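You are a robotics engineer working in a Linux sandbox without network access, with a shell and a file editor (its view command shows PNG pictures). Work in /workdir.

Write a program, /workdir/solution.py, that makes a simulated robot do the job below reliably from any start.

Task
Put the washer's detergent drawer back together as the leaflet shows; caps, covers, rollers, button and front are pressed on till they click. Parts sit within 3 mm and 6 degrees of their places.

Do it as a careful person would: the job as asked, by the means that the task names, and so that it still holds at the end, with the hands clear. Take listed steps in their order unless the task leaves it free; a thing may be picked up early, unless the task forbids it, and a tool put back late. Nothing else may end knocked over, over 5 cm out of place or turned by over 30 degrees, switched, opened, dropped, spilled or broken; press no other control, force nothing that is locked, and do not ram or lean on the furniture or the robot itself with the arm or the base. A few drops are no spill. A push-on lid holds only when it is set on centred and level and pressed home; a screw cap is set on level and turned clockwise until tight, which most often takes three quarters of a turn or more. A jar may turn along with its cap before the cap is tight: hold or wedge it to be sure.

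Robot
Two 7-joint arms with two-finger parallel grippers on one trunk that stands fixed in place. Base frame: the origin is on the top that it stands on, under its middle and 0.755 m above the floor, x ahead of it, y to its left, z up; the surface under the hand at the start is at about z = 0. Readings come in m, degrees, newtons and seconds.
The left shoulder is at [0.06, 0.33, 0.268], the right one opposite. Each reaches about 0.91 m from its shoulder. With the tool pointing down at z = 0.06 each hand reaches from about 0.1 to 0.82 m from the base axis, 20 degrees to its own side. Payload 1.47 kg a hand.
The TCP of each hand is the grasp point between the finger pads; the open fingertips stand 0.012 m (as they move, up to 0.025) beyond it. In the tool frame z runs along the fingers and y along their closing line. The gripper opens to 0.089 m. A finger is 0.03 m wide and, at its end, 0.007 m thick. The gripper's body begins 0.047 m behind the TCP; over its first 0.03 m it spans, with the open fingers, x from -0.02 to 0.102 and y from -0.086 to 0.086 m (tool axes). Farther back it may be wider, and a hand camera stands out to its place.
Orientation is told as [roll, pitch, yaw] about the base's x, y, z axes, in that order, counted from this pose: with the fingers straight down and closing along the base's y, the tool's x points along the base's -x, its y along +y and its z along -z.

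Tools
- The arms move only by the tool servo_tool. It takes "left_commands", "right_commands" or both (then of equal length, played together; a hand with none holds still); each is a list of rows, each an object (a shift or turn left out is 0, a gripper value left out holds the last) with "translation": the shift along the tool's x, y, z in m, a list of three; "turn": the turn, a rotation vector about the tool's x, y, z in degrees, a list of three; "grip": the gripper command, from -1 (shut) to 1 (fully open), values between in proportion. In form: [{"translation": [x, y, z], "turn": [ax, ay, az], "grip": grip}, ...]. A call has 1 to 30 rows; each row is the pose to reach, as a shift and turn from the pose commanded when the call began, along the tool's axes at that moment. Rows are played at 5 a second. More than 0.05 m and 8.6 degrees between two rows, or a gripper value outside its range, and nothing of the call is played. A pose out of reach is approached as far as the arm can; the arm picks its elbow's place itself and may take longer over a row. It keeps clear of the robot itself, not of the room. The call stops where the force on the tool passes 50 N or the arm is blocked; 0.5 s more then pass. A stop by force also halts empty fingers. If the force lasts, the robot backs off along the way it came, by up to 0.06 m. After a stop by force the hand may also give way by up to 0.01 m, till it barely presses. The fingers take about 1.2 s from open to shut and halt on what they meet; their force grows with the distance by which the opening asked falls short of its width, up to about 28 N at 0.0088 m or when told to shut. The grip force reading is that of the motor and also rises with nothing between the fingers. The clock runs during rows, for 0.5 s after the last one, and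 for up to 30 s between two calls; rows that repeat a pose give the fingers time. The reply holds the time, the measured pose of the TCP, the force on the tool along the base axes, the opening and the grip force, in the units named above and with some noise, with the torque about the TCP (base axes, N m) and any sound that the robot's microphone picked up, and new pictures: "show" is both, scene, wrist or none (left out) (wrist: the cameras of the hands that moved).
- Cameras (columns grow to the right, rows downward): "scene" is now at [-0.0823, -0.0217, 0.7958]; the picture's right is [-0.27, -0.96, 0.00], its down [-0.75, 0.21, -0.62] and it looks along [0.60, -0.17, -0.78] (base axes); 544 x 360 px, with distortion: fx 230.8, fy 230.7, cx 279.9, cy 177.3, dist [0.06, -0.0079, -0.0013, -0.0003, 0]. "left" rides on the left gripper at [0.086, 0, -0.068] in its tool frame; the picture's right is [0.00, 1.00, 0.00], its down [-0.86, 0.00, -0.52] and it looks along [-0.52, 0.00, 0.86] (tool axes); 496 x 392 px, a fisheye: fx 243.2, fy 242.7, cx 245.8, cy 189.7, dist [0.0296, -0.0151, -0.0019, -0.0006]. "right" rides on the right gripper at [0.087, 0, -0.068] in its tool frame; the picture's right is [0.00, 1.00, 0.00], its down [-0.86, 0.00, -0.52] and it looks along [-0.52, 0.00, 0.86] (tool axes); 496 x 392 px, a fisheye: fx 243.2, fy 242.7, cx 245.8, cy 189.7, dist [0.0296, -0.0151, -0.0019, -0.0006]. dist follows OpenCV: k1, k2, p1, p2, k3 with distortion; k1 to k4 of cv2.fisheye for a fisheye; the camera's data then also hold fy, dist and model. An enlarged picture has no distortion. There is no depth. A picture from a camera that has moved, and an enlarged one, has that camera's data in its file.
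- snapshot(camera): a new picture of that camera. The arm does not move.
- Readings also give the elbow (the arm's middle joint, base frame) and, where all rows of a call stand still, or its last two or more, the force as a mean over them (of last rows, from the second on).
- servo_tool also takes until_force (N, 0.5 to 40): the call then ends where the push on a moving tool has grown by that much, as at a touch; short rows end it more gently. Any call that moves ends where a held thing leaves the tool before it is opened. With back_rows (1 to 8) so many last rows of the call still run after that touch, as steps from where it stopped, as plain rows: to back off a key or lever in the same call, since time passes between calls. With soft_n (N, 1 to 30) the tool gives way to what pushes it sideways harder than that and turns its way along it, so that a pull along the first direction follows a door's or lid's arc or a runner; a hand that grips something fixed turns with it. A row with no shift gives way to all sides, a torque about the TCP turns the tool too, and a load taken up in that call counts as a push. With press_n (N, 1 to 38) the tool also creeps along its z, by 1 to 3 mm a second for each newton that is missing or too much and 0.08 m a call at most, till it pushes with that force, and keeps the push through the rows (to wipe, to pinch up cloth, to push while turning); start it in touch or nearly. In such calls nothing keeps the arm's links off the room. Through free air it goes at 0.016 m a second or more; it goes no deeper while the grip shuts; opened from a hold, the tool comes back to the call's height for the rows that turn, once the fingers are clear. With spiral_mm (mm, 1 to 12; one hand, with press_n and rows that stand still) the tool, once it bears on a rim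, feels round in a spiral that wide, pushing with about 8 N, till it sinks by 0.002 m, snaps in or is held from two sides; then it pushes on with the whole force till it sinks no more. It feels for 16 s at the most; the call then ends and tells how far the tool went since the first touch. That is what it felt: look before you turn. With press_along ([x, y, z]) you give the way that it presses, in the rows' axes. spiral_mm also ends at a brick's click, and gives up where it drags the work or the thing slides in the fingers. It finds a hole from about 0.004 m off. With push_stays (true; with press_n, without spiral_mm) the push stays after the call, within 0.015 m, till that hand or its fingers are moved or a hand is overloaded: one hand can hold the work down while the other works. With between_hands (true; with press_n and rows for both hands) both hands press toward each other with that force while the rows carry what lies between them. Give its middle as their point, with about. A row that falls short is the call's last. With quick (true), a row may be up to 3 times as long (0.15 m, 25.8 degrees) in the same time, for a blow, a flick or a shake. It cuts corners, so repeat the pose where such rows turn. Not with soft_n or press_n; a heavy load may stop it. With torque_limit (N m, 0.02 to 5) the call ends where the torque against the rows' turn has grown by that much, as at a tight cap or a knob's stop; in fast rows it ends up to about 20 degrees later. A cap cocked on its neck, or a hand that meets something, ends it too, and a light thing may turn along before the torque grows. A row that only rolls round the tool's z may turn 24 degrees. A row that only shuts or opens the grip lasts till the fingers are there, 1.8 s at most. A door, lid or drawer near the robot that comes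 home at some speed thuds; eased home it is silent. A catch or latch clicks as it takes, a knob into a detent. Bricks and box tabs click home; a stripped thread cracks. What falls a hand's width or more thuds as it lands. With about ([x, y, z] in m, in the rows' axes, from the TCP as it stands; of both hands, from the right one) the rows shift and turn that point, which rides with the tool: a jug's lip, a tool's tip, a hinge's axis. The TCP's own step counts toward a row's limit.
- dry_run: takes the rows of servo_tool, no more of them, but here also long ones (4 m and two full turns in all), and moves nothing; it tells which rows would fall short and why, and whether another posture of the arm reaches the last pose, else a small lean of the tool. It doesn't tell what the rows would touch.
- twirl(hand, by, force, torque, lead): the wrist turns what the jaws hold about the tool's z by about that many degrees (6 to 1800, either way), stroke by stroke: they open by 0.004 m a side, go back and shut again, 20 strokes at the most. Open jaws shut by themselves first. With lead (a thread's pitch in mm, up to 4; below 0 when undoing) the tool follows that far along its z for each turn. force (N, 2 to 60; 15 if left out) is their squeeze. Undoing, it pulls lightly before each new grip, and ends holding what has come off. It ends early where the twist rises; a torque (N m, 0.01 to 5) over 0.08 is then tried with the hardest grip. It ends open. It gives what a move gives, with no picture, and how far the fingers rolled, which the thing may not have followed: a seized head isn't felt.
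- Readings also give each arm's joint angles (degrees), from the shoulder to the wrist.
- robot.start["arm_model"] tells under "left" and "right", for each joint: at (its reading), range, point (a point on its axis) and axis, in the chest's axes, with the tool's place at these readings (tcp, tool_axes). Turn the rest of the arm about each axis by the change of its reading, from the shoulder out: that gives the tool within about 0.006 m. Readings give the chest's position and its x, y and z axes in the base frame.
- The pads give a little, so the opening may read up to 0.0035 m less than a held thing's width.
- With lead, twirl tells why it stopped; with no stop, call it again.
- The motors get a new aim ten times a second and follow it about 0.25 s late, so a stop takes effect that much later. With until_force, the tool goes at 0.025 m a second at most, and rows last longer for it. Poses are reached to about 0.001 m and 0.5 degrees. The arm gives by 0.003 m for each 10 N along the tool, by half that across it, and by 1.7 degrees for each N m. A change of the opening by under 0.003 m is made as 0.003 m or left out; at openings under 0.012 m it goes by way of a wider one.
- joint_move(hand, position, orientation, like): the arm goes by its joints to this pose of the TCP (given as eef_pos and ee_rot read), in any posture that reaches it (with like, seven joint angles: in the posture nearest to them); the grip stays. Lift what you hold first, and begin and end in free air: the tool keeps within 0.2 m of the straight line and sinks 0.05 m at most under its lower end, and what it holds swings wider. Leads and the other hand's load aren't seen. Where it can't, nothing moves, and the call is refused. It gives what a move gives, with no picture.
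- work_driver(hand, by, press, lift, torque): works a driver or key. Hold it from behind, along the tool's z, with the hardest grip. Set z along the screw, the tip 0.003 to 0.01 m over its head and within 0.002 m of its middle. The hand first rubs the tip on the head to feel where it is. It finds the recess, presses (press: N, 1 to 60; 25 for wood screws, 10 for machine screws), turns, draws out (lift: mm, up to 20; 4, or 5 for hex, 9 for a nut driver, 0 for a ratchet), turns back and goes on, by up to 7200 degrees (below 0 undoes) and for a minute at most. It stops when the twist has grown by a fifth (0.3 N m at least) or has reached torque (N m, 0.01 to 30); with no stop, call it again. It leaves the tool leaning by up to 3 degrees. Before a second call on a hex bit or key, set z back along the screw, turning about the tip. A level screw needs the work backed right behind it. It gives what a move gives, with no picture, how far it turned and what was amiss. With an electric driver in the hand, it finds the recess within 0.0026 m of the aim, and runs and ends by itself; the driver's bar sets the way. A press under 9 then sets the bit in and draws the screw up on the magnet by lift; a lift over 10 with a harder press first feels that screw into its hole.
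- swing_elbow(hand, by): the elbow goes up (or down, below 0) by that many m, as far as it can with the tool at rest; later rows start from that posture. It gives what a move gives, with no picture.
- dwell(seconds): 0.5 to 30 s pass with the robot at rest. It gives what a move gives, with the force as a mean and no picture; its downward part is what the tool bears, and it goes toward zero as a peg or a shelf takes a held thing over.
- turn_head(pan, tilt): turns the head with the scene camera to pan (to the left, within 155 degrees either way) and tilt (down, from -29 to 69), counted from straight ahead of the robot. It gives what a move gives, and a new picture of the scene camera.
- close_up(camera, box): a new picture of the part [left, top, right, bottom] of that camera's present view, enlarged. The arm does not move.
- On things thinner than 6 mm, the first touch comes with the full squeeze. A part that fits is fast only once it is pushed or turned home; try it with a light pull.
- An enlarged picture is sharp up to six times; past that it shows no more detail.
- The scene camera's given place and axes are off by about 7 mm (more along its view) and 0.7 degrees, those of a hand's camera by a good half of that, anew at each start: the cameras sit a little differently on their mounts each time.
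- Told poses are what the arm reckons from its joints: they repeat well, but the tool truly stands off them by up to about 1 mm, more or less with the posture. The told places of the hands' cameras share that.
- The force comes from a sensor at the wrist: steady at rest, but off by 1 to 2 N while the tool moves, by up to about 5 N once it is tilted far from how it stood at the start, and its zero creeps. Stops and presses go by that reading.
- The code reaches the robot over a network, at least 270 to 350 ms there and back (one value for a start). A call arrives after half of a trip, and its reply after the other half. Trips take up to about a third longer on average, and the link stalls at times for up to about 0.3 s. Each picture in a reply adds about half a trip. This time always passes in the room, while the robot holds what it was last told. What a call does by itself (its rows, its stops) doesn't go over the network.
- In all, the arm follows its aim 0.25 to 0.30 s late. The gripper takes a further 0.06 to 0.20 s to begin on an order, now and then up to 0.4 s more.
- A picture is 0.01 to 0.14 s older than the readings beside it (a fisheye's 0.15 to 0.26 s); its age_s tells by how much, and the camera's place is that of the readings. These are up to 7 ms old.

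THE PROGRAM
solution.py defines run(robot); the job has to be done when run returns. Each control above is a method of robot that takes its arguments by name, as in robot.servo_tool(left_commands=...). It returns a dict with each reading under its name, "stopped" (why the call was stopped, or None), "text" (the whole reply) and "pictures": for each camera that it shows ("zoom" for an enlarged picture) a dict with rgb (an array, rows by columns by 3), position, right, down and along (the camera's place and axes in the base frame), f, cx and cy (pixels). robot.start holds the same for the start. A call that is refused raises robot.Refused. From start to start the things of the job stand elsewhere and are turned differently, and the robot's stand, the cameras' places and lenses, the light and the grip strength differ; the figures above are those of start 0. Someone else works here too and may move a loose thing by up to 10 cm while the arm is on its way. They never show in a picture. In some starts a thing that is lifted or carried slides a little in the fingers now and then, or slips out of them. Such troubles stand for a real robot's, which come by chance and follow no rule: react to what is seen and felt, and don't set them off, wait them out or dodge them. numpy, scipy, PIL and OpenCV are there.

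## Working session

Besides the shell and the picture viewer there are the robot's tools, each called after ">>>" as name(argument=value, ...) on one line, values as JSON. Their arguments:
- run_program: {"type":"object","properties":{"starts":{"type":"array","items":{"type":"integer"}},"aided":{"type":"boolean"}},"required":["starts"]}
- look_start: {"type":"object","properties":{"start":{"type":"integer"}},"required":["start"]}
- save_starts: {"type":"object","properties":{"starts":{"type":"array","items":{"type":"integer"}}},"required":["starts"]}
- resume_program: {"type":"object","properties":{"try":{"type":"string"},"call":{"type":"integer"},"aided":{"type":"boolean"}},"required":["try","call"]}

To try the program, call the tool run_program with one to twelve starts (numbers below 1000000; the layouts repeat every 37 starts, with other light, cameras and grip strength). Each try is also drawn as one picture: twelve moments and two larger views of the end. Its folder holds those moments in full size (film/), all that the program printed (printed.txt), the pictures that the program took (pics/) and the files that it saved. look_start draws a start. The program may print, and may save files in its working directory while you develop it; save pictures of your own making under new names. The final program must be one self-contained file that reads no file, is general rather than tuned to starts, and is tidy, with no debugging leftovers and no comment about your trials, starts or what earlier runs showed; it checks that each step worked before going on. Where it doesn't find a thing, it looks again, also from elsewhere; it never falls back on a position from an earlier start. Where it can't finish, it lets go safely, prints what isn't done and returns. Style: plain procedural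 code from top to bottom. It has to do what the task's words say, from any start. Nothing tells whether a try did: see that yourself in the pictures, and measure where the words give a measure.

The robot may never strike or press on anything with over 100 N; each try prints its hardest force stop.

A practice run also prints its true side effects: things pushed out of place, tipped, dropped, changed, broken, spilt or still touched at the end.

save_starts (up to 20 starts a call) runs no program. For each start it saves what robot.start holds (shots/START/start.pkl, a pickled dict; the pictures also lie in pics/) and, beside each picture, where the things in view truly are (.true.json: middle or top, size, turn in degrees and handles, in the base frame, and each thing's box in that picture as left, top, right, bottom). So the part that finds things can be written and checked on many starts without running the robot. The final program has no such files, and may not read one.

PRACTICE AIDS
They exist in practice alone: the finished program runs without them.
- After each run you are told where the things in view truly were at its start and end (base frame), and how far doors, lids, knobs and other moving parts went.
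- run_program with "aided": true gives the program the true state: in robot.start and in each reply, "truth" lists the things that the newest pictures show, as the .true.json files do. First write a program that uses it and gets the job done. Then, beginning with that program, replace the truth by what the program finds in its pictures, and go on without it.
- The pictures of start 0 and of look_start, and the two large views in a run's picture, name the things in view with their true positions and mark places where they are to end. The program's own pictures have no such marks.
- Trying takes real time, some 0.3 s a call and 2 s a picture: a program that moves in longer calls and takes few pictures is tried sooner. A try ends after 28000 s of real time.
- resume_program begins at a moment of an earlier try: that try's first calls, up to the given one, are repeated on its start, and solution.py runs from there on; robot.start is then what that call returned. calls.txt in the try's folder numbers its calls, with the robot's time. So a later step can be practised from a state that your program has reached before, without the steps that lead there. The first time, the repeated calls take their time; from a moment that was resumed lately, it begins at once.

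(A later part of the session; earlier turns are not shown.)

```bash
cd /workdir; cat src/e_finding.py
```

```text
# ---------------------------------------------------------------------------------- finding

SEEN = 0.4      # the least support with which a thing counts as seen
SWEEP = [np.array([530, y, 20.0]) for y in (-200, -490, 90)]    # where the camera is aimed to cover the table


def refit(name, views, slack, basis=None):
    one = things[name]
    return fit(one["shape"], one["colour"], one["pose"], views, slack, basis, others(name))


def search_upright(name, views, within):
    """Poses at which the thing may stand, each with its support in the views, the best first."""
    shape, colour, repeat = (things[name][key] for key in ("shape", "colour", "repeat"))
    around, large = others(name, *riders(name)), shape["radius"] > 120
    turns = [spin(yaw) for yaw in range(0, repeat or 1, 5 if shape["radius"] > 80 else 10)]
    poses = candidates(shape, colour, views[0], [shape["middle"][2] + (0 if large else 4)], lambda sight: turns, [0], around, within, 6)
    if repeat == 360:
        poses += [pose @ about(shape["middle"], spin(180)) for pose in poses[:2]]
    found = []
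    for pose in poses:
        pose, seen = fit(shape, colour, pose, views[:1], [5, 5, 5, 0.5, 0.5, 3] if large else [3, 3, 0, 0, 0, 5 * bool(repeat)], others=around)
        also = [fit(shape, colour, pose, [view], [2, 2, 0, 0, 0, bool(repeat)], others=around)[1] for view in views[1:]]
        found.append((pose, np.mean([seen] + also)))
    return sorted(found, key=lambda entry: -entry[1])


def search_tumbled(name, views, heights, within):
    """Poses at which the part may lie in any way, each with its support in the views, the best first."""
    shape, colour, repeat = (things[name][key] for key in ("shape", "colour", "repeat"))
    around = others(name)
    sides = [np.sin(np.radians(polar)) * bearing(azimuth) + np.cos(np.radians(polar)) * Z for polar in range(0, 181, 18)
             for azimuth in (steps(0, repeat, 20 / max(0.01, np.sin(np.radians(polar)))) if repeat else [0])]
    poses = candidates(shape, colour, views[0], heights, lambda sight: [aligning(side, sight) for side in sides],
                       np.arange(0, 360, 12), around, within, 70)
    ranked, found = [], []
    for pose in poses:
        # The first view tells the line of sight, the others how far along it the part lies.
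        middle = carry(pose, shape["middle"])
        sight = middle - eye_pose(views[0])[:3, 3]
        slides = frame(np.outer(np.arange(2, 75, 3) - middle[2], sight / sight[2]))
        score = sum(agreement(view, colour, probes(shape, pose, view, most=70), slides, 6) for view in views)
        ranked.append((score.max(), slides[score.argmax()] @ pose, aligning(Z, sight)))
    for _, pose, axes in sorted(ranked, key=lambda entry: -entry[0])[:16]:
        for slack in [3, 3, 5, 10, 10, 5], [1.5, 1.5, 2, 5, 5, 3]:
            pose, seen = fit(shape, colour, pose, views, slack, frame(carry(pose, shape["middle"])) @ axes, around)
        found.append((pose, seen))
    return sorted(found, key=lambda entry: -entry[1])


def recess_shows(pose, views):
    """Above 0 if the views show the front's dark recess where this pose has it, below 0 if they show none there."""
    evidence = 0
    for view in views:
        shades = []
        for spots in [(11, y, 20) for y in range(-42, 43, 6)], [(11, y, 20) for y in (-78, -70, -62, 62, 70, 78)]:
            spots = carry(pose, spots)
            shades.append(values_at(smooth(view), project(view, spots[in_sight(view, spots, others("front"))])).mean(1))
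        if min(map(len, shades)) >= 3 and angle_between(pose[:3, 0], eye_pose(view)[:3, 3] - carry(pose, (11, 0, 20))) < 80:
            evidence += 0.8 - np.median(shades[0]) / np.median(shades[1])
    return evidence


def siphon_shows(pose, views):
    """Above 0 if the views show a cup's siphon and cross bar where this pose has them, below 0 if they show none there."""
    evidence = 0
    for view in views:
        points, _, _, weights = match(CUP, pose, view, (), 2)
        evidence += (np.minimum(1, 2 * weights) - 0.5)[(np.abs(points[:, :2]) < [45, 17]).all(1)].sum()
    return evidence


def right_way_round(name, pose, views):
    """Of the pose of a cup or the front and those half a turn from it, the one that the views bear out, and its support."""
    shape, colour = things[name]["shape"], things[name]["colour"]
    poses = sorted((pose @ about(shape["middle"], frame(turn=180 * axis)) for axis in (0 * X, X, Y, Z)), key=tilt_of)
    pose = max(poses, key=lambda one: (recess_shows if shape is FRONT else siphon_shows)(one, views))
    return fit(shape, colour, pose, views, [1.5, 1.5, 1.5, 2, 2, 2], others=others(name))


def best(found):
    return max(found, key=lambda entry: entry[1], default=(None, 0))


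def possible(name, pose, views):
    """Whether the part can be seen to lie so: resting on something, not in it, and not nearly hidden in all views."""
    shape, around = things[name]["shape"], others(name)
    skin = carry(pose, shape["skin"])
    resting = skin[:, 2].min() < 7
    for other, place in others(name, "leaflet"):
        points = carry(inv(place), skin)
        resting |= inside(other, points, 5).any()
        if other is shape and norm(carry(place, shape["middle"]) - carry(pose, shape["middle"])) < 6:
            return False
        if other is not HOLDER and inside(other, points, -2).mean() > 0.1:
            return False
    return resting and skin[:, 2].min() > -6 and any(
        len(outline(shape, pose, view, around)[0]) > 0.25 * len(outline(shape, pose, view)[0]) for view in views)


def search(name, views, within):
    """Poses in the circle at which the part may stand or lie, each with its support, the best first."""
    shape, colour, around = things[name]["shape"], things[name]["colour"], others(name)
    rest = [without(view, around) for view in views]
    found = [fit(shape, colour, pose, rest, [1.5, 1.5, 1.5, 2, 2, 2], others=around) for pose, _ in search_upright(name, rest, within)[:3]]
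    for first, heights in enumerate([(12, 34), (20, 50), (8, 42)][:len(views)]):
        found += search_tumbled(name, rest[first:] + rest[:first], heights, within)
        found = [entry for entry in found if possible(name, entry[0], views)]
        if best(found)[1] > 0.7:
            break
    return sorted(found, key=lambda entry: -entry[1])


def recognise(name, views, within, sure):
    """The part's best pose in the circle and its support. It is searched for unless it is sure to be where it was or belongs."""
    one = things[name]
    guesses = [one["pose"], seat(name) if things[one["host"]]["pose"] is not None else None]
    found = [fit(one["shape"], one["colour"], pose, views, [2, 2, 2, 2, 2, 2], others=others(name)) for pose in guesses if pose is not None]
    found = [entry for entry in found if possible(name, entry[0], views)]
    if best(found)[1] < sure:
        found += search(name, views, within)
    pose, seen = best(found)
    if seen > SEEN / 2 and one["repeat"] == 360:
        pose, seen = right_way_round(name, pose, views)
    note(name, "recognised", round(seen, 2), sorted((round(entry[1], 2) for entry in found), reverse=True)[:5])
    return (settled(name, pose), seen) if seen > 0 else (None, 0)


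def views_of(point, radius, distance, slant, count=3):
    """Close-ups of the ball around the point from so many sides."""
    views, around = [], obstacles(held.get("name"))
    for yaws in (180, 150, 210), (270, 300, 240, 320), (90, 60, 120, 40):
        poses = [aloft(viewpoint(point, distance, outward(HAND, point) + yaw, slant - lean / 2, lean)) for lean in (0, 20, 40) for yaw in yaws]
        poses = [pose for pose in poses if reaches(pose) and clearance(pose, FULL_WIDTH, around) > 8]
        if poses and len(views) < count:
            travel(poses[0], width=None if held else FULL_WIDTH)
            views.append(look(HAND, point, radius))
    return views


def inspect(name, point, radius):
    """Looks closely for the part around the point, and at its neighbours there. Returns whether it is there."""
    one, point = things[name], np.r_[point[:2], 20]
    views = views_of(point, radius + one["shape"]["radius"], 215, 28)
    if not views:
        return False
    last, one["pose"] = one["pose"], None
    for other, neighbour in things.items():
        if neighbour["host"] and neighbour["pose"] is not None and not neighbour["fitted"] and norm(centre(other) - point) < radius + 30:
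            pose, seen = recognise(other, views, (centre(other), 60), 0.5)
            if seen > SEEN:
                neighbour["pose"] = pose
    one["pose"] = last
    pose, seen = recognise(name, views, (point, radius), 0.9)
    one["pose"] = pose if seen > SEEN else None
    note(name, "inspected", point.round(), round(seen, 2), off_truth(name), draw=(views[0], [name]))
    return seen > SEEN


def find(name):
    """Looks for the part where it was last, then around there, then all over the table. Returns whether it is found."""
    spots, in_vain = list(SWEEP), []
    if things[name]["pose"] is not None:
        last = centre(name)
        if inspect(name, last, 70):
            return True
        spots = [np.r_[last[:2], 20]] + sorted(spots, key=lambda spot: norm(spot - last))
    for spot in spots + [spot + shift for shift in (130 * X, -130 * X) for spot in SWEEP] + [SWEEP[1] - 200 * Y, SWEEP[2] + 150 * Y]:
        views = views_of(spot, 230, 330, 22, 2)
        found = search(name, views, (spot, 230)) if views else []
        note(name, "swept", spot.round(), [(round(seen, 2), pose[:3, 3].round().tolist()) for pose, seen in found[:4]])
        for pose, seen in found[:6]:
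            things[name]["pose"] = pose
            if seen > 0.7 * SEEN and all(norm(centre(name) - other) > 30 for other in in_vain):
                in_vain.append(centre(name))
                if inspect(name, centre(name), 35):
                    return True
    things[name]["pose"] = None
    return False


def find_drawer():
    """Looks for the drawer, from high above the table. Returns the views that show it."""
    for spot in SWEEP:
        travel(aloft(viewpoint(spot, 400, outward(HAND, spot) + 170, 8, 0)))
        views = [look(HAND, spot, 300)]
        pose, seen = best(search_upright("drawer", views, (spot, 300)))
        note("drawer found", round(seen, 2))
        if seen > SEEN:
            set_pose("drawer", pose)
            return views
    raise RuntimeError("the drawer is nowhere to be seen")


def follow_drawer(views, slack=2):
    """Notes where the views show the drawer now. Returns whether they show it."""
    pose, seen = refit("drawer", views, [slack, slack, 0.4, 0.15, 0.15, slack / 2])
    note("drawer", round(seen, 2), delta(things["drawer"]["pose"], pose))
    if seen > SEEN:
        set_pose("drawer", pose)
    return seen > SEEN


def calibrate(camera, views, drawer_slack, lens_slack):
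    """Finds how the camera sits on its mount from views of the drawer. Returns the drawer's support then."""
    lens, pose, around = lenses[camera], things["drawer"]["pose"], others("drawer")
    shift = max(1, 1.3 * lens_slack[0], np.radians(lens_slack[3]) * norm(eye_pose(views[0])[:3, 3] - pose[:3, 3]))
    matches = [match(DRAWER, refit("drawer", [view], [shift] * 3 + [lens_slack[3]] * 3)[0], view, around, 2.5) for view in views]
    if drawer_slack:
        pose = frame(pose[:3, 3] * [1, 1, 0], yaw_of(pose) * Z)
    for scatter in 6, 1, 0.7:
        basis = frame(pose[:3, 3])
        twist = solve(pose, views, matches, drawer_slack * LEVEL, basis, scatter, lens_slack)
        pose = nudged(basis, twist[:6]) @ pose
        lens["correction"] = lens["correction"] @ frame(twist[6:9], twist[9:])
        matches = [match(DRAWER, pose, view, around, 2.5) for view in views]
    set_pose("drawer", pose)
    return support(DRAWER, "white", pose, views, around)


def balance(view):
    """Takes the camera's colour cast from the drawer, which is grey."""
    pixels = project(view, carry(things["drawer"]["pose"], DRAWER["skin"] * [0.7, 0.7, 0] + 30 * Z))
    colours = values_at(smooth(view), pixels[in_picture(view, pixels)])
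    lenses[view["camera"]]["white"] = np.median(colours / colours.mean(1, keepdims=True), 0)
    for colour in COLOURS:
        view.pop(colour, None)


def head_view(point):
    """A close-up of the head's camera, lined up with the drawer as the hand's camera has it, in a list; none if the drawer is hidden."""
    view, before = look("scene", point, 100), lenses["scene"]["correction"]
    seen = calibrate("scene", [view], 0, [0, 0, 0, 0.15, 0.15, 0])
    note("head", round(seen, 2), delta(before, lenses["scene"]["correction"]))
    if seen > SEEN:
        return [view]
    lenses["scene"]["correction"] = before
    return []


def calibrate_cameras():
    """Measures the drawer from all sides, and with it the hand's and the head's camera."""
    for _ in range(3):
        views = find_drawer()
        for yaw, slant, lean, distance in (250, 25, 0, 300), (180, 5, -15, 230), (110, 25, 0, 300), (150, 35, 12, 250):
            pose = viewpoint(centre("drawer"), distance, yaw, slant, lean)
            if reaches(pose):
                travel(pose)
                views.insert(0, look(HAND, centre("drawer"), 150))
        lenses[HAND]["correction"] = lenses["scene"]["correction"] = np.eye(4)
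        seen = calibrate(HAND, views, 20, [5, 5, 5, 0.6, 0.6, 0.6])
        note("calibrated", round(seen, 2), delta(np.eye(4), lenses[HAND]["correction"]), off_truth("drawer"))
        if min(support(DRAWER, "white", things["drawer"]["pose"], [view]) for view in views) > 0.8 * SEEN:
            balance(views[len(views) // 2])
            travel(viewpoint(SWEEP[1], 330, 160, 22))
            view = look("scene", centre("drawer"), 150)
            seen = calibrate("scene", [view], 0, [7, 7, 12, 0.7, 0.7, 0.7])
            note("head", round(seen, 2), delta(np.eye(4), lenses["scene"]["correction"]))
            balance(view)
            return
    raise RuntimeError("the drawer can't be measured")


def survey(names):
    """Finds the trays, the parts that stand on them, and the holders in which the dividers stand."""
    zones = []
    for spot in SWEEP[1:]:
        views, tray = views_of(spot, 220, 330, 22, 2), f"tray {len(zones)}"
        things[tray] = thing(TRAY, "green", 180)
        pose, seen = best(search_upright(tray, views, (spot, 200)))
        if seen > SEEN / 2:
            things[tray]["pose"] = frame(pose[:3, 3] * [1, 1, 0], yaw_of(pose) * Z)
        note(tray, round(seen, 2), pose[:3, 3].round(), round(yaw_of(pose)))
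        zones.append((views, (spot, 220)))
    for name in sorted(names, key=lambda name: (-things[name]["shape"]["radius"], things[name]["colour"] == "grey")):
        pose, seen, views = best([(None, 0, [])] + [(pose, seen, views) for views, within in zones for pose, seen in search_upright(name, views, within)
                                                    if possible(name, pose, views) and floor_at(pose[:3, 3]) > 4])
        if seen > SEEN:
            things[name]["pose"] = settled(name, right_way_round(name, pose, views)[0] if things[name]["repeat"] == 360 else pose)
            if "divider" in name:
                things["holder of " + name] = dict(thing(HOLDER, "green", 180), pose=things[name]["pose"])
        note(name, round(seen, 2), off_truth(name))
    note([note(draw=(views[0], list(things))) for views, _ in zones] and "")
```

```bash
cd /workdir; cat src/f_plans.py
```

```text
# ---------------------------------------------------------------------------------- planning


def roomy(width):
    """The least opening at which the fingers pass a thing of this width."""
    return max(12, width + 6)


def floor_under(pose, width):
    """The height of the higher of the floors under the two fingertips."""
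    return max(floor_at(carry(pose, (0, side * (width / 2 + 4), fingertip(width)))) for side in (-1, 1))


def take_cost(name, take, width, around, own):
    """How awkward it is to take the part at this tool pose; None if it can't be done."""
    if not (reaches(take) and reaches(raised(take, 100))):
        return None
    if clearance(take, width + 1, own) < 0 or clearance(take, roomy(width), own) < 0:
        return None
    room = min(clearance(take, gape, around) for gape in (width, roomy(width)))
    way = (raised(drawn_back(take, 28), height) for height in (0, 20, 45))
    if room < 0.5 or any(clearance(pose, roomy(width), np.vstack([around, own])) < 0.5 for pose in way):
        return None
    return max(0, 6 - room) + 8 * sum(offset(take, missed) < 25 for missed in things[name]["missed"]) + twist_cost(take)


def twist_cost(pose):
    """How far the wrist is from the middle of its ranges."""
    return abs(stance(HAND, pose)[6] - outward(HAND, pose[:3, 3]) - 180) / 90 + lean_of(pose) / 25


def surroundings(name):
    """Points on the things near the part, and on the part itself."""
    around = obstacles(name)
    return around[norm(around - centre(name), axis=1) < 400], carry(things[name]["pose"], things[name]["shape"]["skin"])


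def usual_holds(name):
    """Ways to take the part from above by its proper grip: cost, hold and width."""
    one, points = things[name], surroundings(name)
    tips, yaw, width = one["grip"]
    for turn in range(0, 360, 180 if one["repeat"] else 15):
        for shift in (-4, 4) if one["shape"] is ROLLER else (0,):
            hold = tool_pose(tips, yaw + turn) @ frame((shift, 0, -fingertip(width)))
            take = one["pose"] @ hold
            if lean_of(take) < 40 and lowest(take, width) > floor_under(take, width) + 0.5:
                cost = take_cost(name, take, width, *points)
                if cost is not None:
                    yield cost, hold, width


def pinch_holds(name):
    """All other ways to take the part as it lies: cost, hold and width."""
    one, points = things[name], surroundings(name)
    for axis, corners in one["pinches"]:
        corners, spans = np.array(corners), [steps(low, high, 1) for low, high in zip(*corners)]
        width, spans[axis] = np.ptp(corners[:, axis]), [corners[:, axis].mean()]
        face = np.stack(np.meshgrid(*spans), -1).reshape(-1, 3)
        for turn in range(0, 360, 30 if axis == 1 and not one["repeat"] else 360):
            pose = one["pose"] @ spin(turn)
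            for closing in pose[:3, axis] * [[1], [-1]][:2 if one["repeat"] or axis == 2 else 1]:
                if abs(closing[2]) < (0.7 if one["repeat"] or axis == 2 else 0.3):
                    attitude, down = np.eye(4), unit(closing[2] * closing - Z)
                    attitude[:3, :3] = np.c_[np.cross(closing, down), closing, down]
                    for lean in 0, 15, -15, 25, -25, 35, -35, 45, 55, 65:
                        yield from pinches_along(name, attitude @ frame(turn=lean * Y), carry(pose, face), width, points)


def pinches_along(name, attitude, face, width, points):
    """For a few lines of approach at this attitude of the tool, the deepest pinch on the face: cost, hold and width."""
    across, sideways, along = (face @ attitude[:3, :3]).T
    for line in across.mean() + np.array([0, -1, 1, -2, 2]) * max(6.5, np.ptp(across) / 5):
        between = np.abs(across - line) < 14.5
        if not between.any():
            continue
        for depth in 22, 14, 8, 4:
            take = attitude @ frame((line, sideways[0], along[between].min() + depth - fingertip(width)))
            sunk = max(0, floor_under(take, width) + 0.4 - min(lowest(take, width), lowest(take, roomy(width)))) / -take[2, 2]
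            take, bite = drawn_back(take, sunk), depth - sunk
            pad = face[between & (along < along[between].min() + bite)]
            cost = take_cost(name, take, width, *points) if len(pad) >= 5 and bite > 1.9 else None
            if cost is not None:
                lever = norm(pad.mean(0) - centre(name)) * things[name]["shape"]["radius"] / 1200
                yield cost + 12 / np.sqrt(len(pad)) + lever + max(0, 6 - bite) / 2, inv(things[name]["pose"]) @ take, width
                break


def release_height(name, put, width, around):
    """How far over its seat the fingers have to let the part go; None if they can't bring it far enough."""
    heights = range(0, 5 if name == "front" else max(5, things[name]["entry"] - 14), 2)
    return next((height for height in heights if all(clearance(raised(put, height + more), roomy(width), around) > 1 for more in (0, 15))), None)


def fitting_plan(name, holds):
    """The best of the holds with which the part can be fitted: hold, width, and its turn on its seat. None if there is none."""
    one, target, around, options = things[name], seat(name), obstacles(name), []
    for cost, hold, width in holds:
        for turned in (spin(turn) for turn in range(0, 360, one["repeat"] or 15)):
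            put = target @ turned @ hold
            if lean_of(put) < (46 if one["gape"] is None else 27) and reaches(put) and reaches(raised(put, 80)):
                swing = abs(stance(HAND, put)[6] - stance(HAND, one["pose"] @ hold)[6])
                options.append((cost + twist_cost(put) + lean_of(put) / 15 + swing / 120, hold, width, turned))
    plans = []
    for cost, hold, width, turned in sorted(options, key=lambda option: option[0])[:1500]:
        if plans and cost > min(plan[0] for plan in plans):
            break
        put = target @ turned @ hold
        short = release_height(name, put, width, around)
        if short is not None:
            plans.append((cost + short / 5 + 2 * max(0, 2.5 - clearance(raised(put, short), roomy(width), around)), hold, width, turned))
    return min(plans, key=lambda plan: plan[0])[1:] if plans else None


def ways_to_rest(name, hold, width):
    """How the part can be set down from this hold: cost and its pose with the floor at z = 0. The nearer to upright, the cheaper."""
    shape = things[name]["shape"]
    for upward, turns, give in things[name]["rests"]:
        pose = aligning(upward, Z) @ frame(-shape["middle"])
        lean = lean_of(pose @ hold)
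        tilt = min(give, max(0, lean - 25))
        pose = frame(turn=tilt * unit(np.cross((pose @ hold)[:3, 2], -Z))) @ pose
        pose = raised(pose, -carry(pose, shape["skin"])[:, 2].min())
        if lean - tilt < 66 and lowest(pose @ hold, roomy(width)) > 0.3:
            yield 30 * turns + (lean - tilt) / 12 + tilt / 8, pose


def free_spots(name):
    """Places on the trays and between them, the nearest and roomiest first, and a search tree of what stands around."""
    trays = [pose for shape, pose in others() if shape is TRAY] + [things["drawer"]["pose"]]
    corners = np.vstack([carry(pose, [(x, y, 0) for x in (-100, 100) for y in (-115, 115)]) for pose in trays])
    spots = np.stack(np.meshgrid(*[steps(low, high, 8) for low, high in zip(corners.min(0), corners.max(0))]), -1).reshape(-1, 3)
    spots = spots[(np.abs(carry(inv(trays[-1]), spots)) > [130, 80, 1]).any(1)]
    tree = cKDTree(obstacles(name)[:, :2])
    room = tree.query(spots[:, :2])[0]
    order = np.argsort(norm(spots - centre(name), axis=1) / 8 - np.minimum(room, 75))
    chosen = []
    for spot in spots[order][room[order] > 30]:
        if all(norm(spot - other) > 25 for other in chosen) and reaches(tool_pose(spot + 120 * Z, outward(HAND, spot) + 180)):
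            chosen.append(spot)
    return [spot + floor_at(spot) * Z for spot in chosen[:50]], tree


def place_to_rest(name, hold, width, resting, spots, tree, around):
    """The part's pose on the best free spot at which it can be set down in this way; None if there is none."""
    one, options = things[name], []
    before = stance(HAND, one["pose"] @ hold)[6]
    for rank, spot in enumerate(spots):
        for pose in (frame(spot, yaw * Z) @ resting for yaw in range(0, 360, 30)):
            put = pose @ hold
            if reaches(put) and reaches(raised(put, 100)):
                pointing_away = max(0, pose[:3, 2] @ bearing(outward(HAND, spot)))
                options.append((rank / 10 + twist_cost(put) + abs(stance(HAND, put)[6] - before) / 90 + 4 * pointing_away, pose))
    for _, pose in sorted(options, key=lambda option: option[0]):
        if tree.query(carry(pose, one["shape"]["skin"][::5])[:, :2])[0].min() > 10 and all(
                clearance(drawn_back(pose @ hold, back), width + 12, around) > 3 for back in (0, 28)):
            return pose
    return None


def props(name):
    """Poses at which a divider leans on a wall in the drawer, with its tab standing out over the rim."""
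    for x, wall, way in (60, 28, 1), (46, 31, -1), (46, 75, 1), (60, -28, -1), (46, -31, 1), (46, -75, -1):
        for tilt in 22, 29, 36:
            pose = things["drawer"]["pose"] @ frame((x, wall, 42), -way * tilt * X) @ frame((0, -1.5 * way, -38 / np.cos(np.radians(tilt))))
            skin = carry(pose @ spin(90), things[name]["shape"]["skin"])
            if not any(inside(shape, carry(inv(place), skin), 4).any() for shape, place in others(name, "drawer")):
                yield from (pose @ spin(90), pose @ spin(270))


def propping_plans(name, holds):
    """Ways to take a divider and prop it up, the best first: hold, width and its pose when it is let go."""
    around, plans = obstacles(name), []
    options = [(cost + twist_cost(pose @ hold) + abs(tilt_of(pose) - 27) / 10, hold, width, pose) for pose in props(name)
               for cost, hold, width in holds if lean_of(pose @ hold) < 66 and lowest(pose @ hold, width) > 5]
    for cost, hold, width, pose in sorted(options, key=lambda option: option[0]):
        put = pose @ hold
        if len(plans) < 40 and reaches(put):
            clear = (drop for drop in range(3, 34, 6) if all(
                clearance(raised(near, drop), roomy(width), around) > 2 for near in (put, raised(put, 15), drawn_back(put, 28))))
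            plans += [(cost + drop / 3, hold, width, raised(pose, drop)) for drop in islice(clear, 1)]
    return [plan[1:] for plan in sorted(plans, key=lambda plan: plan[0])]


def resting_plans(name, holds):
    """Ways to take the part and set it down nearer to upright, the best first: hold, width and its pose then."""
    if "divider" in name:
        yield from propping_plans(name, holds)
    options = [(cost + more, hold, width, resting) for cost, hold, width in holds for more, resting in ways_to_rest(name, hold, width)]
    spots, tree = free_spots(name)
    around, hopeless = obstacles(name), []
    for _, hold, width, resting in sorted(options, key=lambda option: option[0]):
        if len(hopeless) < 40 and all(offset(resting @ hold, other) > 12 for other in hopeless):
            pose = place_to_rest(name, hold, width, resting, spots, tree, around)
            if pose is not None:
                yield hold, width, pose
            hopeless.append(resting @ hold)


def ways_out(name):
    """Shifts along the floor that push the part into nothing, first those that take it away from tall things and the table's edges."""
    around, own = surroundings(name)
    tree, options = cKDTree(around[around[:, 2] > min(own[:, 2].max(), 42) - 8, :2]), []
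    for angle in range(0, 360, 20):
        shifts = np.outer(np.arange(0, 41, 10), bearing(angle))
        sunk = [sum(inside(shape, carry(inv(pose), own[::2] + shift), -0.5).sum() for shape, pose in others(name)) for shift in shifts]
        for shift in shifts[np.maximum.accumulate(sunk) <= sunk[0] + 2][1:]:
            room = np.sort(tree.query((own + shift)[:, :2])[0])[:len(own) // 10].mean()
            options.append((abs((centre(name) + shift - centre("drawer"))[0]) / 6 - room, shift))
    return [shift for _, shift in sorted(options, key=lambda option: option[0])]


def dragging_plan(name):
    """The tool pose at which the shut fingers bear on the part, and the shift by which to draw it. None if there is none."""
    around, own = surroundings(name)
    tops = own[np.argsort(norm((own - centre(name))[:, :2], axis=1))[:len(own) // 6]]
    poses = [tool_pose(np.r_[centre(name)[:2], tops[:, 2].max() + fingertip(0)], yaw) for yaw in range(0, 360, 15)]
    poses = sorted((pose for pose in poses if reaches(pose) and clearance(pose, 0, around) > 1), key=twist_cost)
    return next(((pose, shift) for shift in ways_out(name) for pose in poses
                 if all(clearance(frame(share * shift) @ pose, 0, around) > 1 for share in (0.5, 1))), None)
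```

```bash
cd /workdir; cat src/g_handling.py src/h_leaflet.py src/z_run.py
```

```text
# ---------------------------------------------------------------------------------- handling


def take(name, hold, width):
    """Measures the part from close by, grips it and lifts it."""
    one, around = things[name], obstacles(name)
    hover = drawn_back(one["pose"] @ hold, 28)
    aside = [aloft(raised(hover, 22) @ frame(side * 60 * Y)) for side in (-1, 1)]
    aside = [pose for pose in sorted(aside, key=lambda pose: norm(pose[:3, 3] - SHOULDER[HAND]))
             if reaches(pose) and clearance(pose, 70, around) > 5]
    hover = raised(hover, 22) if clearance(raised(hover, 22), 70, around) > 5 else aloft(hover)
    views = []
    for pose in aside[:1] + [hover]:
        travel(pose, width=70)
        views.append(look(HAND, centre(name), one["shape"]["radius"] + 25))
    pose, seen = refit(name, views, [3, 3, 0.5, 0.7, 0.7, 2.5])
    note(name, "seen", round(seen, 2), delta(one["pose"], pose), off_truth(name), stance(HAND, pose @ hold).round(), width, draw=(views[0], [name]))
    if seen < SEEN or apart(one["shape"], pose, one["pose"]) > 12:
        raise RuntimeError("it isn't where it was")
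    one["pose"] = settled(name, pose)
    grip = one["pose"] @ hold
    one["missed"].append(grip)
    gape, floor = max(14, width + 12), floor_under(grip, width)
    if clearance(grip, gape, around) < 1.5 or lowest(grip, gape) < floor:
        gape = roomy(width)
    set_fingers(HAND, gape)
    on_floor = min(lowest(grip, width), lowest(grip, gape)) < floor + 1.2
    touched = go(drawn_back(grip, 28), pace=10, rest=0, until_force=8) or go(raised(grip, 2 * on_floor), pace=5, until_force=5)
    if on_floor and not touched:
        touched = go(raised(grip, -5), pace=1.5, until_force=2.5)
    note(name, "down", touched, on_floor, delta(grip, tool(HAND)))
    if touched and offset(grip, tool(HAND)) > 4.5:
        go(drawn_back(aims[HAND], 20), pace=10)
        raise RuntimeError("the hand has met something on its way down")
    set_fingers(HAND, width - 5)
    note(name, "gripped", opening(HAND), force(HAND))
    if abs(opening(HAND) - width) > 2:
        set_fingers(HAND, gape)
        go(drawn_back(aims[HAND], 20), pace=10)
        raise RuntimeError("the fingers haven't got it properly")
    one["missed"].pop()
    held.update(name=name, hold=inv(one["pose"]) @ tool(HAND), width=opening(HAND))
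    go(aloft(aims[HAND]), pace=10, rest=0)


def let_go():
    width = held["width"]
    held.clear()
    set_fingers(HAND, roomy(width))
    go(drawn_back(aims[HAND], 28), pace=10, rest=0)


def set_down(pose):
    """Lowers the held part to this pose, till it touches, and lets it go. A divider isn't pushed on: held by its edges, it would spring out."""
    put = pose @ held["hold"]
    travel(raised(put, 20))
    go(raised(put, 0 if "divider" in held["name"] else -10), pace=2.5, until_force=2.5)
    note(held["name"], "set down", delta(put, tool(HAND)), stance(HAND, put).round(), round(tilt_of(pose)))
    let_go()


def drag(name):
    """Presses the shut fingers on the part and draws it to where it has more room. Returns whether there is a way to do that."""
    one, plan = things[name], dragging_plan(name)
    if plan is None:
        return False
    top, shift = plan
    one["missed"].clear()
    travel(aloft(top), width=0)
    if go(raised(top, 15), pace=10, rest=0, until_force=8) or not go(raised(top, -10), pace=2.5, until_force=3.5):
        raise RuntimeError("the fingers haven't come down on it")
    note(name, "drag", shift.round(), delta(top, tool(HAND)), force(HAND))
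    go(frame(shift) @ aims[HAND], pace=4, until_force=7)
    note(name, "dragged", delta(top, tool(HAND)), force(HAND))
    one["pose"] = frame((tool(HAND) - top)[:3, 3] * [1, 1, 0]) @ one["pose"]
    go(raised(aims[HAND], 25), pace=8, rest=0)
    return True


def set_right(name, holds):
    """Sets the part down on a free spot, upright or nearer to that. If it can't be taken as it lies, drags it clear."""
    for hold, width, pose in resting_plans(name, holds):
        grip, put = things[name]["pose"] @ hold, pose @ hold
        if passable(HAND, aloft(grip), grip, raised(grip, 110), raised(put, 110), put):
            take(name, hold, width)
            set_down(pose)
            return
    if not drag(name):
        raise RuntimeError("there is no way to take it as it lies")


def measure_at_seat(name):
    """Measures the host and the held part in the same pictures. Returns whether they show the drawer."""
    one, host = things[name], things[name]["host"]
    views = [look(HAND, seat(name)[:3, 3] + one["entry"] * Z, 110), look(HAND, centre(name) - 8 * Z, one["shape"]["radius"] + 22)]
    if not follow_drawer(views):
        return False
    if host != "drawer":
        pose, seen = refit(host, views, [0.7, 0.5, 0.3, 0.2, 0.2, 0.5])
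        note(host, round(seen, 2), delta(seat(host), pose))
        if seen > SEEN:
            set_pose(host, pose)
    views = views[1:] + head_view((centre(name) + centre("drawer")) / 2)
    basis = tool(HAND) @ frame(15 * Z)
    found = [refit(name, views, [2.5 * slide, 0.7, 2 * slide, 0.2, 2.5 * slide, 0.15], basis) for slide in (1, 3.5)]
    pose, seen = found[found[1][1] > found[0][1] + 0.04]
    note(name, "in hand", [round(entry[1], 2) for entry in found], delta(basis, pose @ inv(one["pose"]) @ basis), draw=(views[-1], [name]))
    if seen > 0.7 * SEEN:
        one["pose"], held["hold"] = pose, inv(pose) @ tool(HAND)
    return True


def enter(name, turned, spread):
    """Feels the held part into the mouth of its seat, up to spread mm off. Returns its pose at the seat, or None."""
    one, hold, depth = things[name], turned @ held["hold"], 4.5
    heel, entry = one["heel"], one["entry"]
    if heel:
        shifts = [side * spread * Y for side in (0, 0.35, -0.35, 0.7, -0.7)]
        tipped = frame((heel - 2.5, 0, 0), (6 if heel > 40 else 10) * Y) @ frame(-heel * X)
    else:
        shifts, tipped = [0 * X] + [spread * bearing(angle + 20 * spread) for angle in range(0, 360, 60)], np.eye(4)
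    if one["shape"] is FRONT and go(*[raised(seat(name) @ frame(2 * X) @ hold, entry + more) for more in (15, 7)], pace=4, until_force=4):
        return None
    for shift in shifts:
        target = seat(name) @ frame(shift)
        put = target @ tipped @ hold
        if go(raised(put, entry + 5), raised(put, entry + 2), pace=5, rest=0, until_force=6):
            return None
        go(raised(put, entry - depth), pace=1.5, until_force=3 if heel or one["shape"] is FRONT else 7)
        note(name, "enter", np.round(shift, 1), delta(raised(target @ tipped, entry), tool(HAND) @ inv(hold)), force(HAND))
        if tool(HAND)[2, 3] - put[2, 3] < entry - depth + 1.8:
            if heel:
                target = target @ frame(1.2 * X)
                go(raised(target @ frame(2.5 * X) @ tipped @ hold, entry - depth + 0.7), pace=2, rest=0)
                go(raised(target @ hold, entry - depth + 0.7), pace=1.5, until_force=5)
                note(name, "level", delta(raised(target, entry), tool(HAND) @ inv(hold)), force(HAND))
            return target @ turned
        go(raised(aims[HAND], 4), pace=4, rest=0)
    return None


def insert(name, turned):
    """Carries the held part to its seat, puts it in and lets it go."""
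    one = things[name]
    rim = things[one["host"]]["shape"]["boxes"][1, 1, 2] - one["seat"][2, 3]
    for spread in 1.5, 2.2, 2.8:
        travel(aloft(seat(name) @ turned @ held["hold"]))
        if not follow_drawer([look(HAND, seat(name)[:3, 3] + one["entry"] * Z, 130)], 4):
            find_drawer()
            continue
        travel(raised(seat(name) @ turned @ held["hold"], max(one["entry"], rim, 20) + 12))
        if not measure_at_seat(name):
            continue
        short = release_height(name, seat(name) @ turned @ held["hold"], held["width"], obstacles(name))
        if short is None:
            raise RuntimeError("it has slid too far in the fingers")
        target, clicks = enter(name, turned, spread), link["clicks"]
        if target is not None:
            put = raised(target @ held["hold"], short)
            for push in 6, 12:
                go(raised(put, 0 if short else -1.5), pace=3, until_force=push)
                note(name, "in", short, delta(put, tool(HAND)), force(HAND))
                if tool(HAND)[2, 3] - put[2, 3] < 3.5:
                    let_go()
                    one["pose"], one["clicked"] = seat(name) @ turned, link["clicks"] > clicks
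                    return
        go(aloft(aims[HAND]), pace=6, rest=0)
    raise RuntimeError("it doesn't go in")


def press(name):
    """Presses on the part with the fingertips, ever harder, till it clicks."""
    one, gape = things[name], things[name]["gape"]
    spot = carry(seat(name), (-4 * bool(gape), 0, one["shape"]["skin"][:, 2].max() + fingertip(gape)))
    top = min((tool_pose(spot, yaw_of(seat(name)) + yaw + 90 * (not gape)) for yaw in (0, 180)), key=twist_cost)
    travel(raised(top, 16), width=None)
    set_fingers(HAND, gape)
    clicks, idle = link["clicks"], force(HAND)
    touched = go(raised(top, -5), pace=2.5, until_force=3)
    proud = tool(HAND)[2, 3] - top[2, 3]
    note(name, "touch", touched, round(proud, 1))
    top = raised(top, proud)
    if touched and proud < 6:
        for _ in range(14):
            push = force(HAND) - idle
            if link["clicks"] > clicks or push[2] > 40.5:
                break
            # The arm gives under the push, upward and away from its shoulder; the command makes up for both.
            give = min(6, 43 - push[2]) * (0.55 * Z + 0.28 * bearing(outward(HAND, spot)))
            shift = (0.7 * (top[:3, 3] - tool(HAND)[:3, 3]) + 0.15 * push) * [1, 1, 0] - give
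            go(frame(shift) @ about(aims[HAND][:3, 3], frame(turn=0.7 * turn_of(top @ inv(tool(HAND))))) @ aims[HAND], pace=2.5, rest=2)
            note(name, "press", (force(HAND) - idle).round(1), (tool(HAND)[:3, 3] - top[:3, 3]).round(1), link["clicks"] - clicks)
    go(top, raised(top, 25), pace=8, rest=0)
    if link["clicks"] == clicks:
        raise RuntimeError("it hasn't clicked")
    one["clicked"] = True


def check(name):
    """Makes sure by sight that the part sits in its place."""
    here, on_seat = aloft(aims[HAND]), inv(seat(name)) @ things[name]["pose"]
    travel(min((here @ frame(side * 35 * Y) for side in (-1, 1)), key=lambda pose: norm(pose[:3, 3] - SHOULDER[HAND])), width=70)
    views = [look(HAND, centre(name), things[name]["shape"]["radius"] + 50)]
    if not follow_drawer(views):
        raise RuntimeError("the drawer isn't where it was")
    things[name]["pose"] = seat(name) @ on_seat
    things[name]["pose"], seen = refit(name, views + head_view(centre(name)), [0.8, 0.8, 1, 0.5, 0.5, 0.5])
    note(name, "after", round(seen, 2), delta(seat(name), things[name]["pose"]), off_truth(name), draw=(views[0], [name]))
    if seen < SEEN or not at_seat(name):
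        raise RuntimeError("it isn't seen in its place")


def withdraw():
    """After a mishap: brings the hand up over all parts, and sets down what it still holds."""
    ask("dwell", seconds=0.5)
    if held and abs(opening(HAND) - held["width"]) > 1.5:
        held.clear()
    go(aloft(aims[HAND]), pace=10)
    if held:
        for _, _, pose in resting_plans(held["name"], [(0, held["hold"], held["width"])]):
            set_down(pose)
            return
        go(raised(aims[HAND], -overhead(aims[HAND])), pace=4, until_force=3)
        let_go()


def fit_part(name, in_doubt):
    """Fits the part, looking for it first if its place is in doubt and anew after each mishap. Returns whether that has worked."""
    one = things[name]
    for _ in range(12):
        try:
            if in_doubt:
                withdraw()
                if not follow_drawer(views_of(centre("drawer"), 150, 260, 15, 1), 4):
                    find_drawer()
                if not find(name):
                    print(f"{name}: it is nowhere to be seen")
                    return False
            in_doubt = True
            if not at_seat(name):
                one["clicked"] = False
                if len(one["missed"]) > 1 and tilt_of(one["pose"]) > 5 and drag(name):
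                    continue
                plan = fitting_plan(name, usual_holds(name))
                holds = [] if plan else list(pinch_holds(name))
                plan = plan or fitting_plan(name, holds)
                note(name, "plan", plan is not None, len(holds))
                if plan is None:
                    set_right(name, holds)
                    continue
                take(name, *plan[:2])
                insert(name, plan[2])
            if one["gape"] is not None and not one["clicked"]:
                press(name)
            check(name)
            one["fitted"] = True
            return True
        except (RuntimeError, link["robot"].Refused) as mishap:
            print(f"{name}: {mishap}")
            note("MISHAP", name, mishap, tool(HAND)[:3, 3].round())
            in_doubt = True
    return False


# ---------------------------------------------------------------------------------- the leaflet

# The leaflet is a board on a foot. Its x runs down the page to the foot, its z out of the page.
LEAFLET_PLACE = frame((275, 0, 133), 60 * Y)    # upright, in the free space between the arms
SIDES = {"left": 1, "right": -1}


def search_leaflet(camera, point, slopes, heights):
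    """The pose at which the camera sees most of the leaflet's board near the point, at about one of these slopes; else None."""
    view, found = look(camera, point, 380), []
    attitudes = [spin(yaw) @ frame(turn=slope * Y) for slope in slopes for yaw in range(-48, 49, 6)]
    for pose in candidates(LEAFLET, "white", view, heights, lambda sight: attitudes, [0], (), (point, 200), 5):
        for slack in [20, 20, 20, 5, 5, 5], [6, 6, 6, 2, 2, 2]:
            pose, seen = fit(LEAFLET, "white", pose, [view], slack)
        if abs(pose[2, 3] - np.mean(heights)) < 40:
            found.append((pose, seen * min(1, len(outline(LEAFLET, pose, view)[0]) / (0.5 * len(LEAFLET["points"])))))
    pose, seen = best(found)
    things["leaflet"]["pose"] = pose if seen > 0.77 else None
    note("leaflet", [round(entry[1], 2) for entry in found], pose is not None and (pose[:3, 3].round(), turn_of(pose).round()), draw=(view, ["leaflet"]))
    return things["leaflet"]["pose"]


def find_leaflet():
    """The leaflet's pose, fallen over the work or standing before it; None if it is seen in neither way."""
    fallen = SWEEP[0] + 90 * Z, (-25, -35, -45), (105, 135)
    board = search_leaflet("scene", *fallen)
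    for spot in np.array([(330, -170, 133), (330, -20, 133)]):
        if board is None:
            travel(viewpoint(spot, 430, 180, 40, -19))
            board = search_leaflet(HAND, spot, (60,), (133,))
    if board is None:
        travel(viewpoint(fallen[0], 430, 180, 5))
        board = search_leaflet(HAND, *fallen)
    return board


def beside_leaflet(hand, board, gap):
    """The tool pose at which the sides of both open fingers stand this far from the board's edge, their tips slanting under it."""
    side = SIDES[hand]
    return board @ frame((55, side * (210 + gap), -4), -10 * side * X) @ tool_pose((0, 15 * side, -6), 90)


def between(start, end, share):
    """The pose at this share of the way from one pose to another."""
    change = inv(start) @ end
    return start @ frame(share * change[:3, 3], share * turn_of(change))


def move_beside(start, end, count, **options):
    """Moves both hands from one (board's pose, gap) to another in so many rows."""
    way = [(between(start[0], end[0], share), start[1] + share * (end[1] - start[1])) for share in np.minimum(1, np.arange(1, count + 3) / count)]
    return play({hand: [beside_leaflet(hand, *step) for step in way] for hand in SIDES}, **options)


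def stand_leaflet_up(board):
    """Takes the leaflet between both hands, lifts it off the work and stands it upright between the arms."""
    gap, above = 35, board @ frame(60 * Z)
    for hand in SIDES:
        move(hand, aloft(beside_leaflet(hand, above, gap), 340), width=70)
        trim_aim(hand)
        if move(hand, beside_leaflet(hand, above, gap), pace=5, until_force=8):
            raise RuntimeError("a hand has met something over it")
    if move_beside((above, gap), (board, gap), 12, until_force=6):
        raise RuntimeError("a hand has met something beside it")
    idle = {hand: force(hand) for hand in SIDES}
    move_beside((board, gap), (board, -12), 20, until_force=5)
    gap = np.mean([side * (aims[hand] - beside_leaflet(hand, board, 0))[:3, 3] @ board[:3, 1] for hand, side in SIDES.items()])
    note("touched", gap)
    if abs(gap) > 9:
        raise RuntimeError("it isn't between the hands")
    for goal in board, aloft(board, 285), frame((380, 0, 285), 60 * Y), raised(LEAFLET_PLACE, 100), raised(LEAFLET_PLACE, 30):
        start, change = board, inv(board) @ goal
        count = 5 if goal is board else int(np.ceil(max(norm(change[:3, 3]) / 35, norm(turn_of(change)) / 9)))
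        for share in np.arange(1, count + 1) / count:
            squeeze = np.mean([side * (force(hand) - idle[hand]) @ board[:3, 1] for hand, side in SIDES.items()])
            if squeeze < 3 and goal is not start:
                raise RuntimeError("it has slipped from between the hands")
            step = between(start, goal, share), gap - 0.17 * np.clip(14 - squeeze, -12, 12)
            note("carry", round(squeeze, 1), round(gap, 1), board[:3, 3].round(), force("left"), force("right"), link["left_elbow"], link["right_elbow"])
            move_beside((board, gap), step, 10)
            board, gap = step
    move_beside((board, gap), (raised(board, -60), gap), 20, until_force=4)
    board = raised(board, np.mean([aims[hand][2, 3] - beside_leaflet(hand, board, gap)[2, 3] for hand in SIDES]))
    note("stood", board[:3, 3].round(), force("left"), force("right"))
    move_beside((board, gap), (board, 15), 15)


def park(hand):
    """Takes the hand aside and up, out of the head's view of the work."""
    spot = tool_pose((430, SIDES[hand] * 500, 340), 180)
    if offset(spot, aims[hand]) > 10:
        aside = frame(30 * SIDES[hand] * Y) @ aims[hand]
        move(hand, aside, aloft(aside, 360), spot, pace=25)
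        trim_aim(hand)


def clear_leaflet():
    """Notes where the leaflet stands. If it has fallen over the work, stands it up first."""
    things["leaflet"] = thing(LEAFLET, "white", 180)
    for _ in range(5):
        try:
            for hand in SIDES:
                park(hand)
            board = find_leaflet()
            if board is None or board[0, 3] < 330:
                return
            park(HAND)
            stand_leaflet_up(board)
        except RuntimeError as mishap:
            print(f"leaflet: {mishap}")
    raise RuntimeError("the leaflet is in the way")


# ---------------------------------------------------------------------------------- the job


def look_over(names):
    """Looks at the drawer from several sides, and marks the parts that aren't seen in their places as not fitted."""
    views = views_of(centre("drawer"), 150, 240, 25)
    if not follow_drawer(views, 4):
        find_drawer()
        views = views_of(centre("drawer"), 150, 240, 25)
    for name in names:
        pose, seen = refit(name, views, [0.7, 0.7, 1, 0.5, 0.5, 0.5])
        note(name, "looked over", round(seen, 2), delta(seat(name), pose), off_truth(name))
        things[name]["pose"] = pose
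        things[name]["fitted"] = seen > 0.8 * SEEN and at_seat(name)


def run(robot):
    connect(robot)
    parts = parts_in_order()
    things.clear()
    things.update(parts, drawer=thing(DRAWER, "white", 360))
    try:
        for hand, side in SIDES.items():
            move(hand, aloft(aims[hand], 350))
        for hand, side in SIDES.items():
            unfold(hand, (430, side * 500, 340))
        clear_leaflet()
        calibrate_cameras()
        survey(list(parts))
        if all(fit_part(name, parts[name]["pose"] is None) for name in parts):
            look_over(parts)
            all(fit_part(name, True) for name in parts if not parts[name]["fitted"])
        withdraw()
        go(raised(aims[HAND], 120))
    except (RuntimeError, robot.Refused) as mishap:
        print(f"Stopped: {mishap}")
    left = [name for name, one in parts.items() if not one["fitted"]]
    print("Not fitted: " + ", ".join(left) if left else "The drawer is back together.")
```

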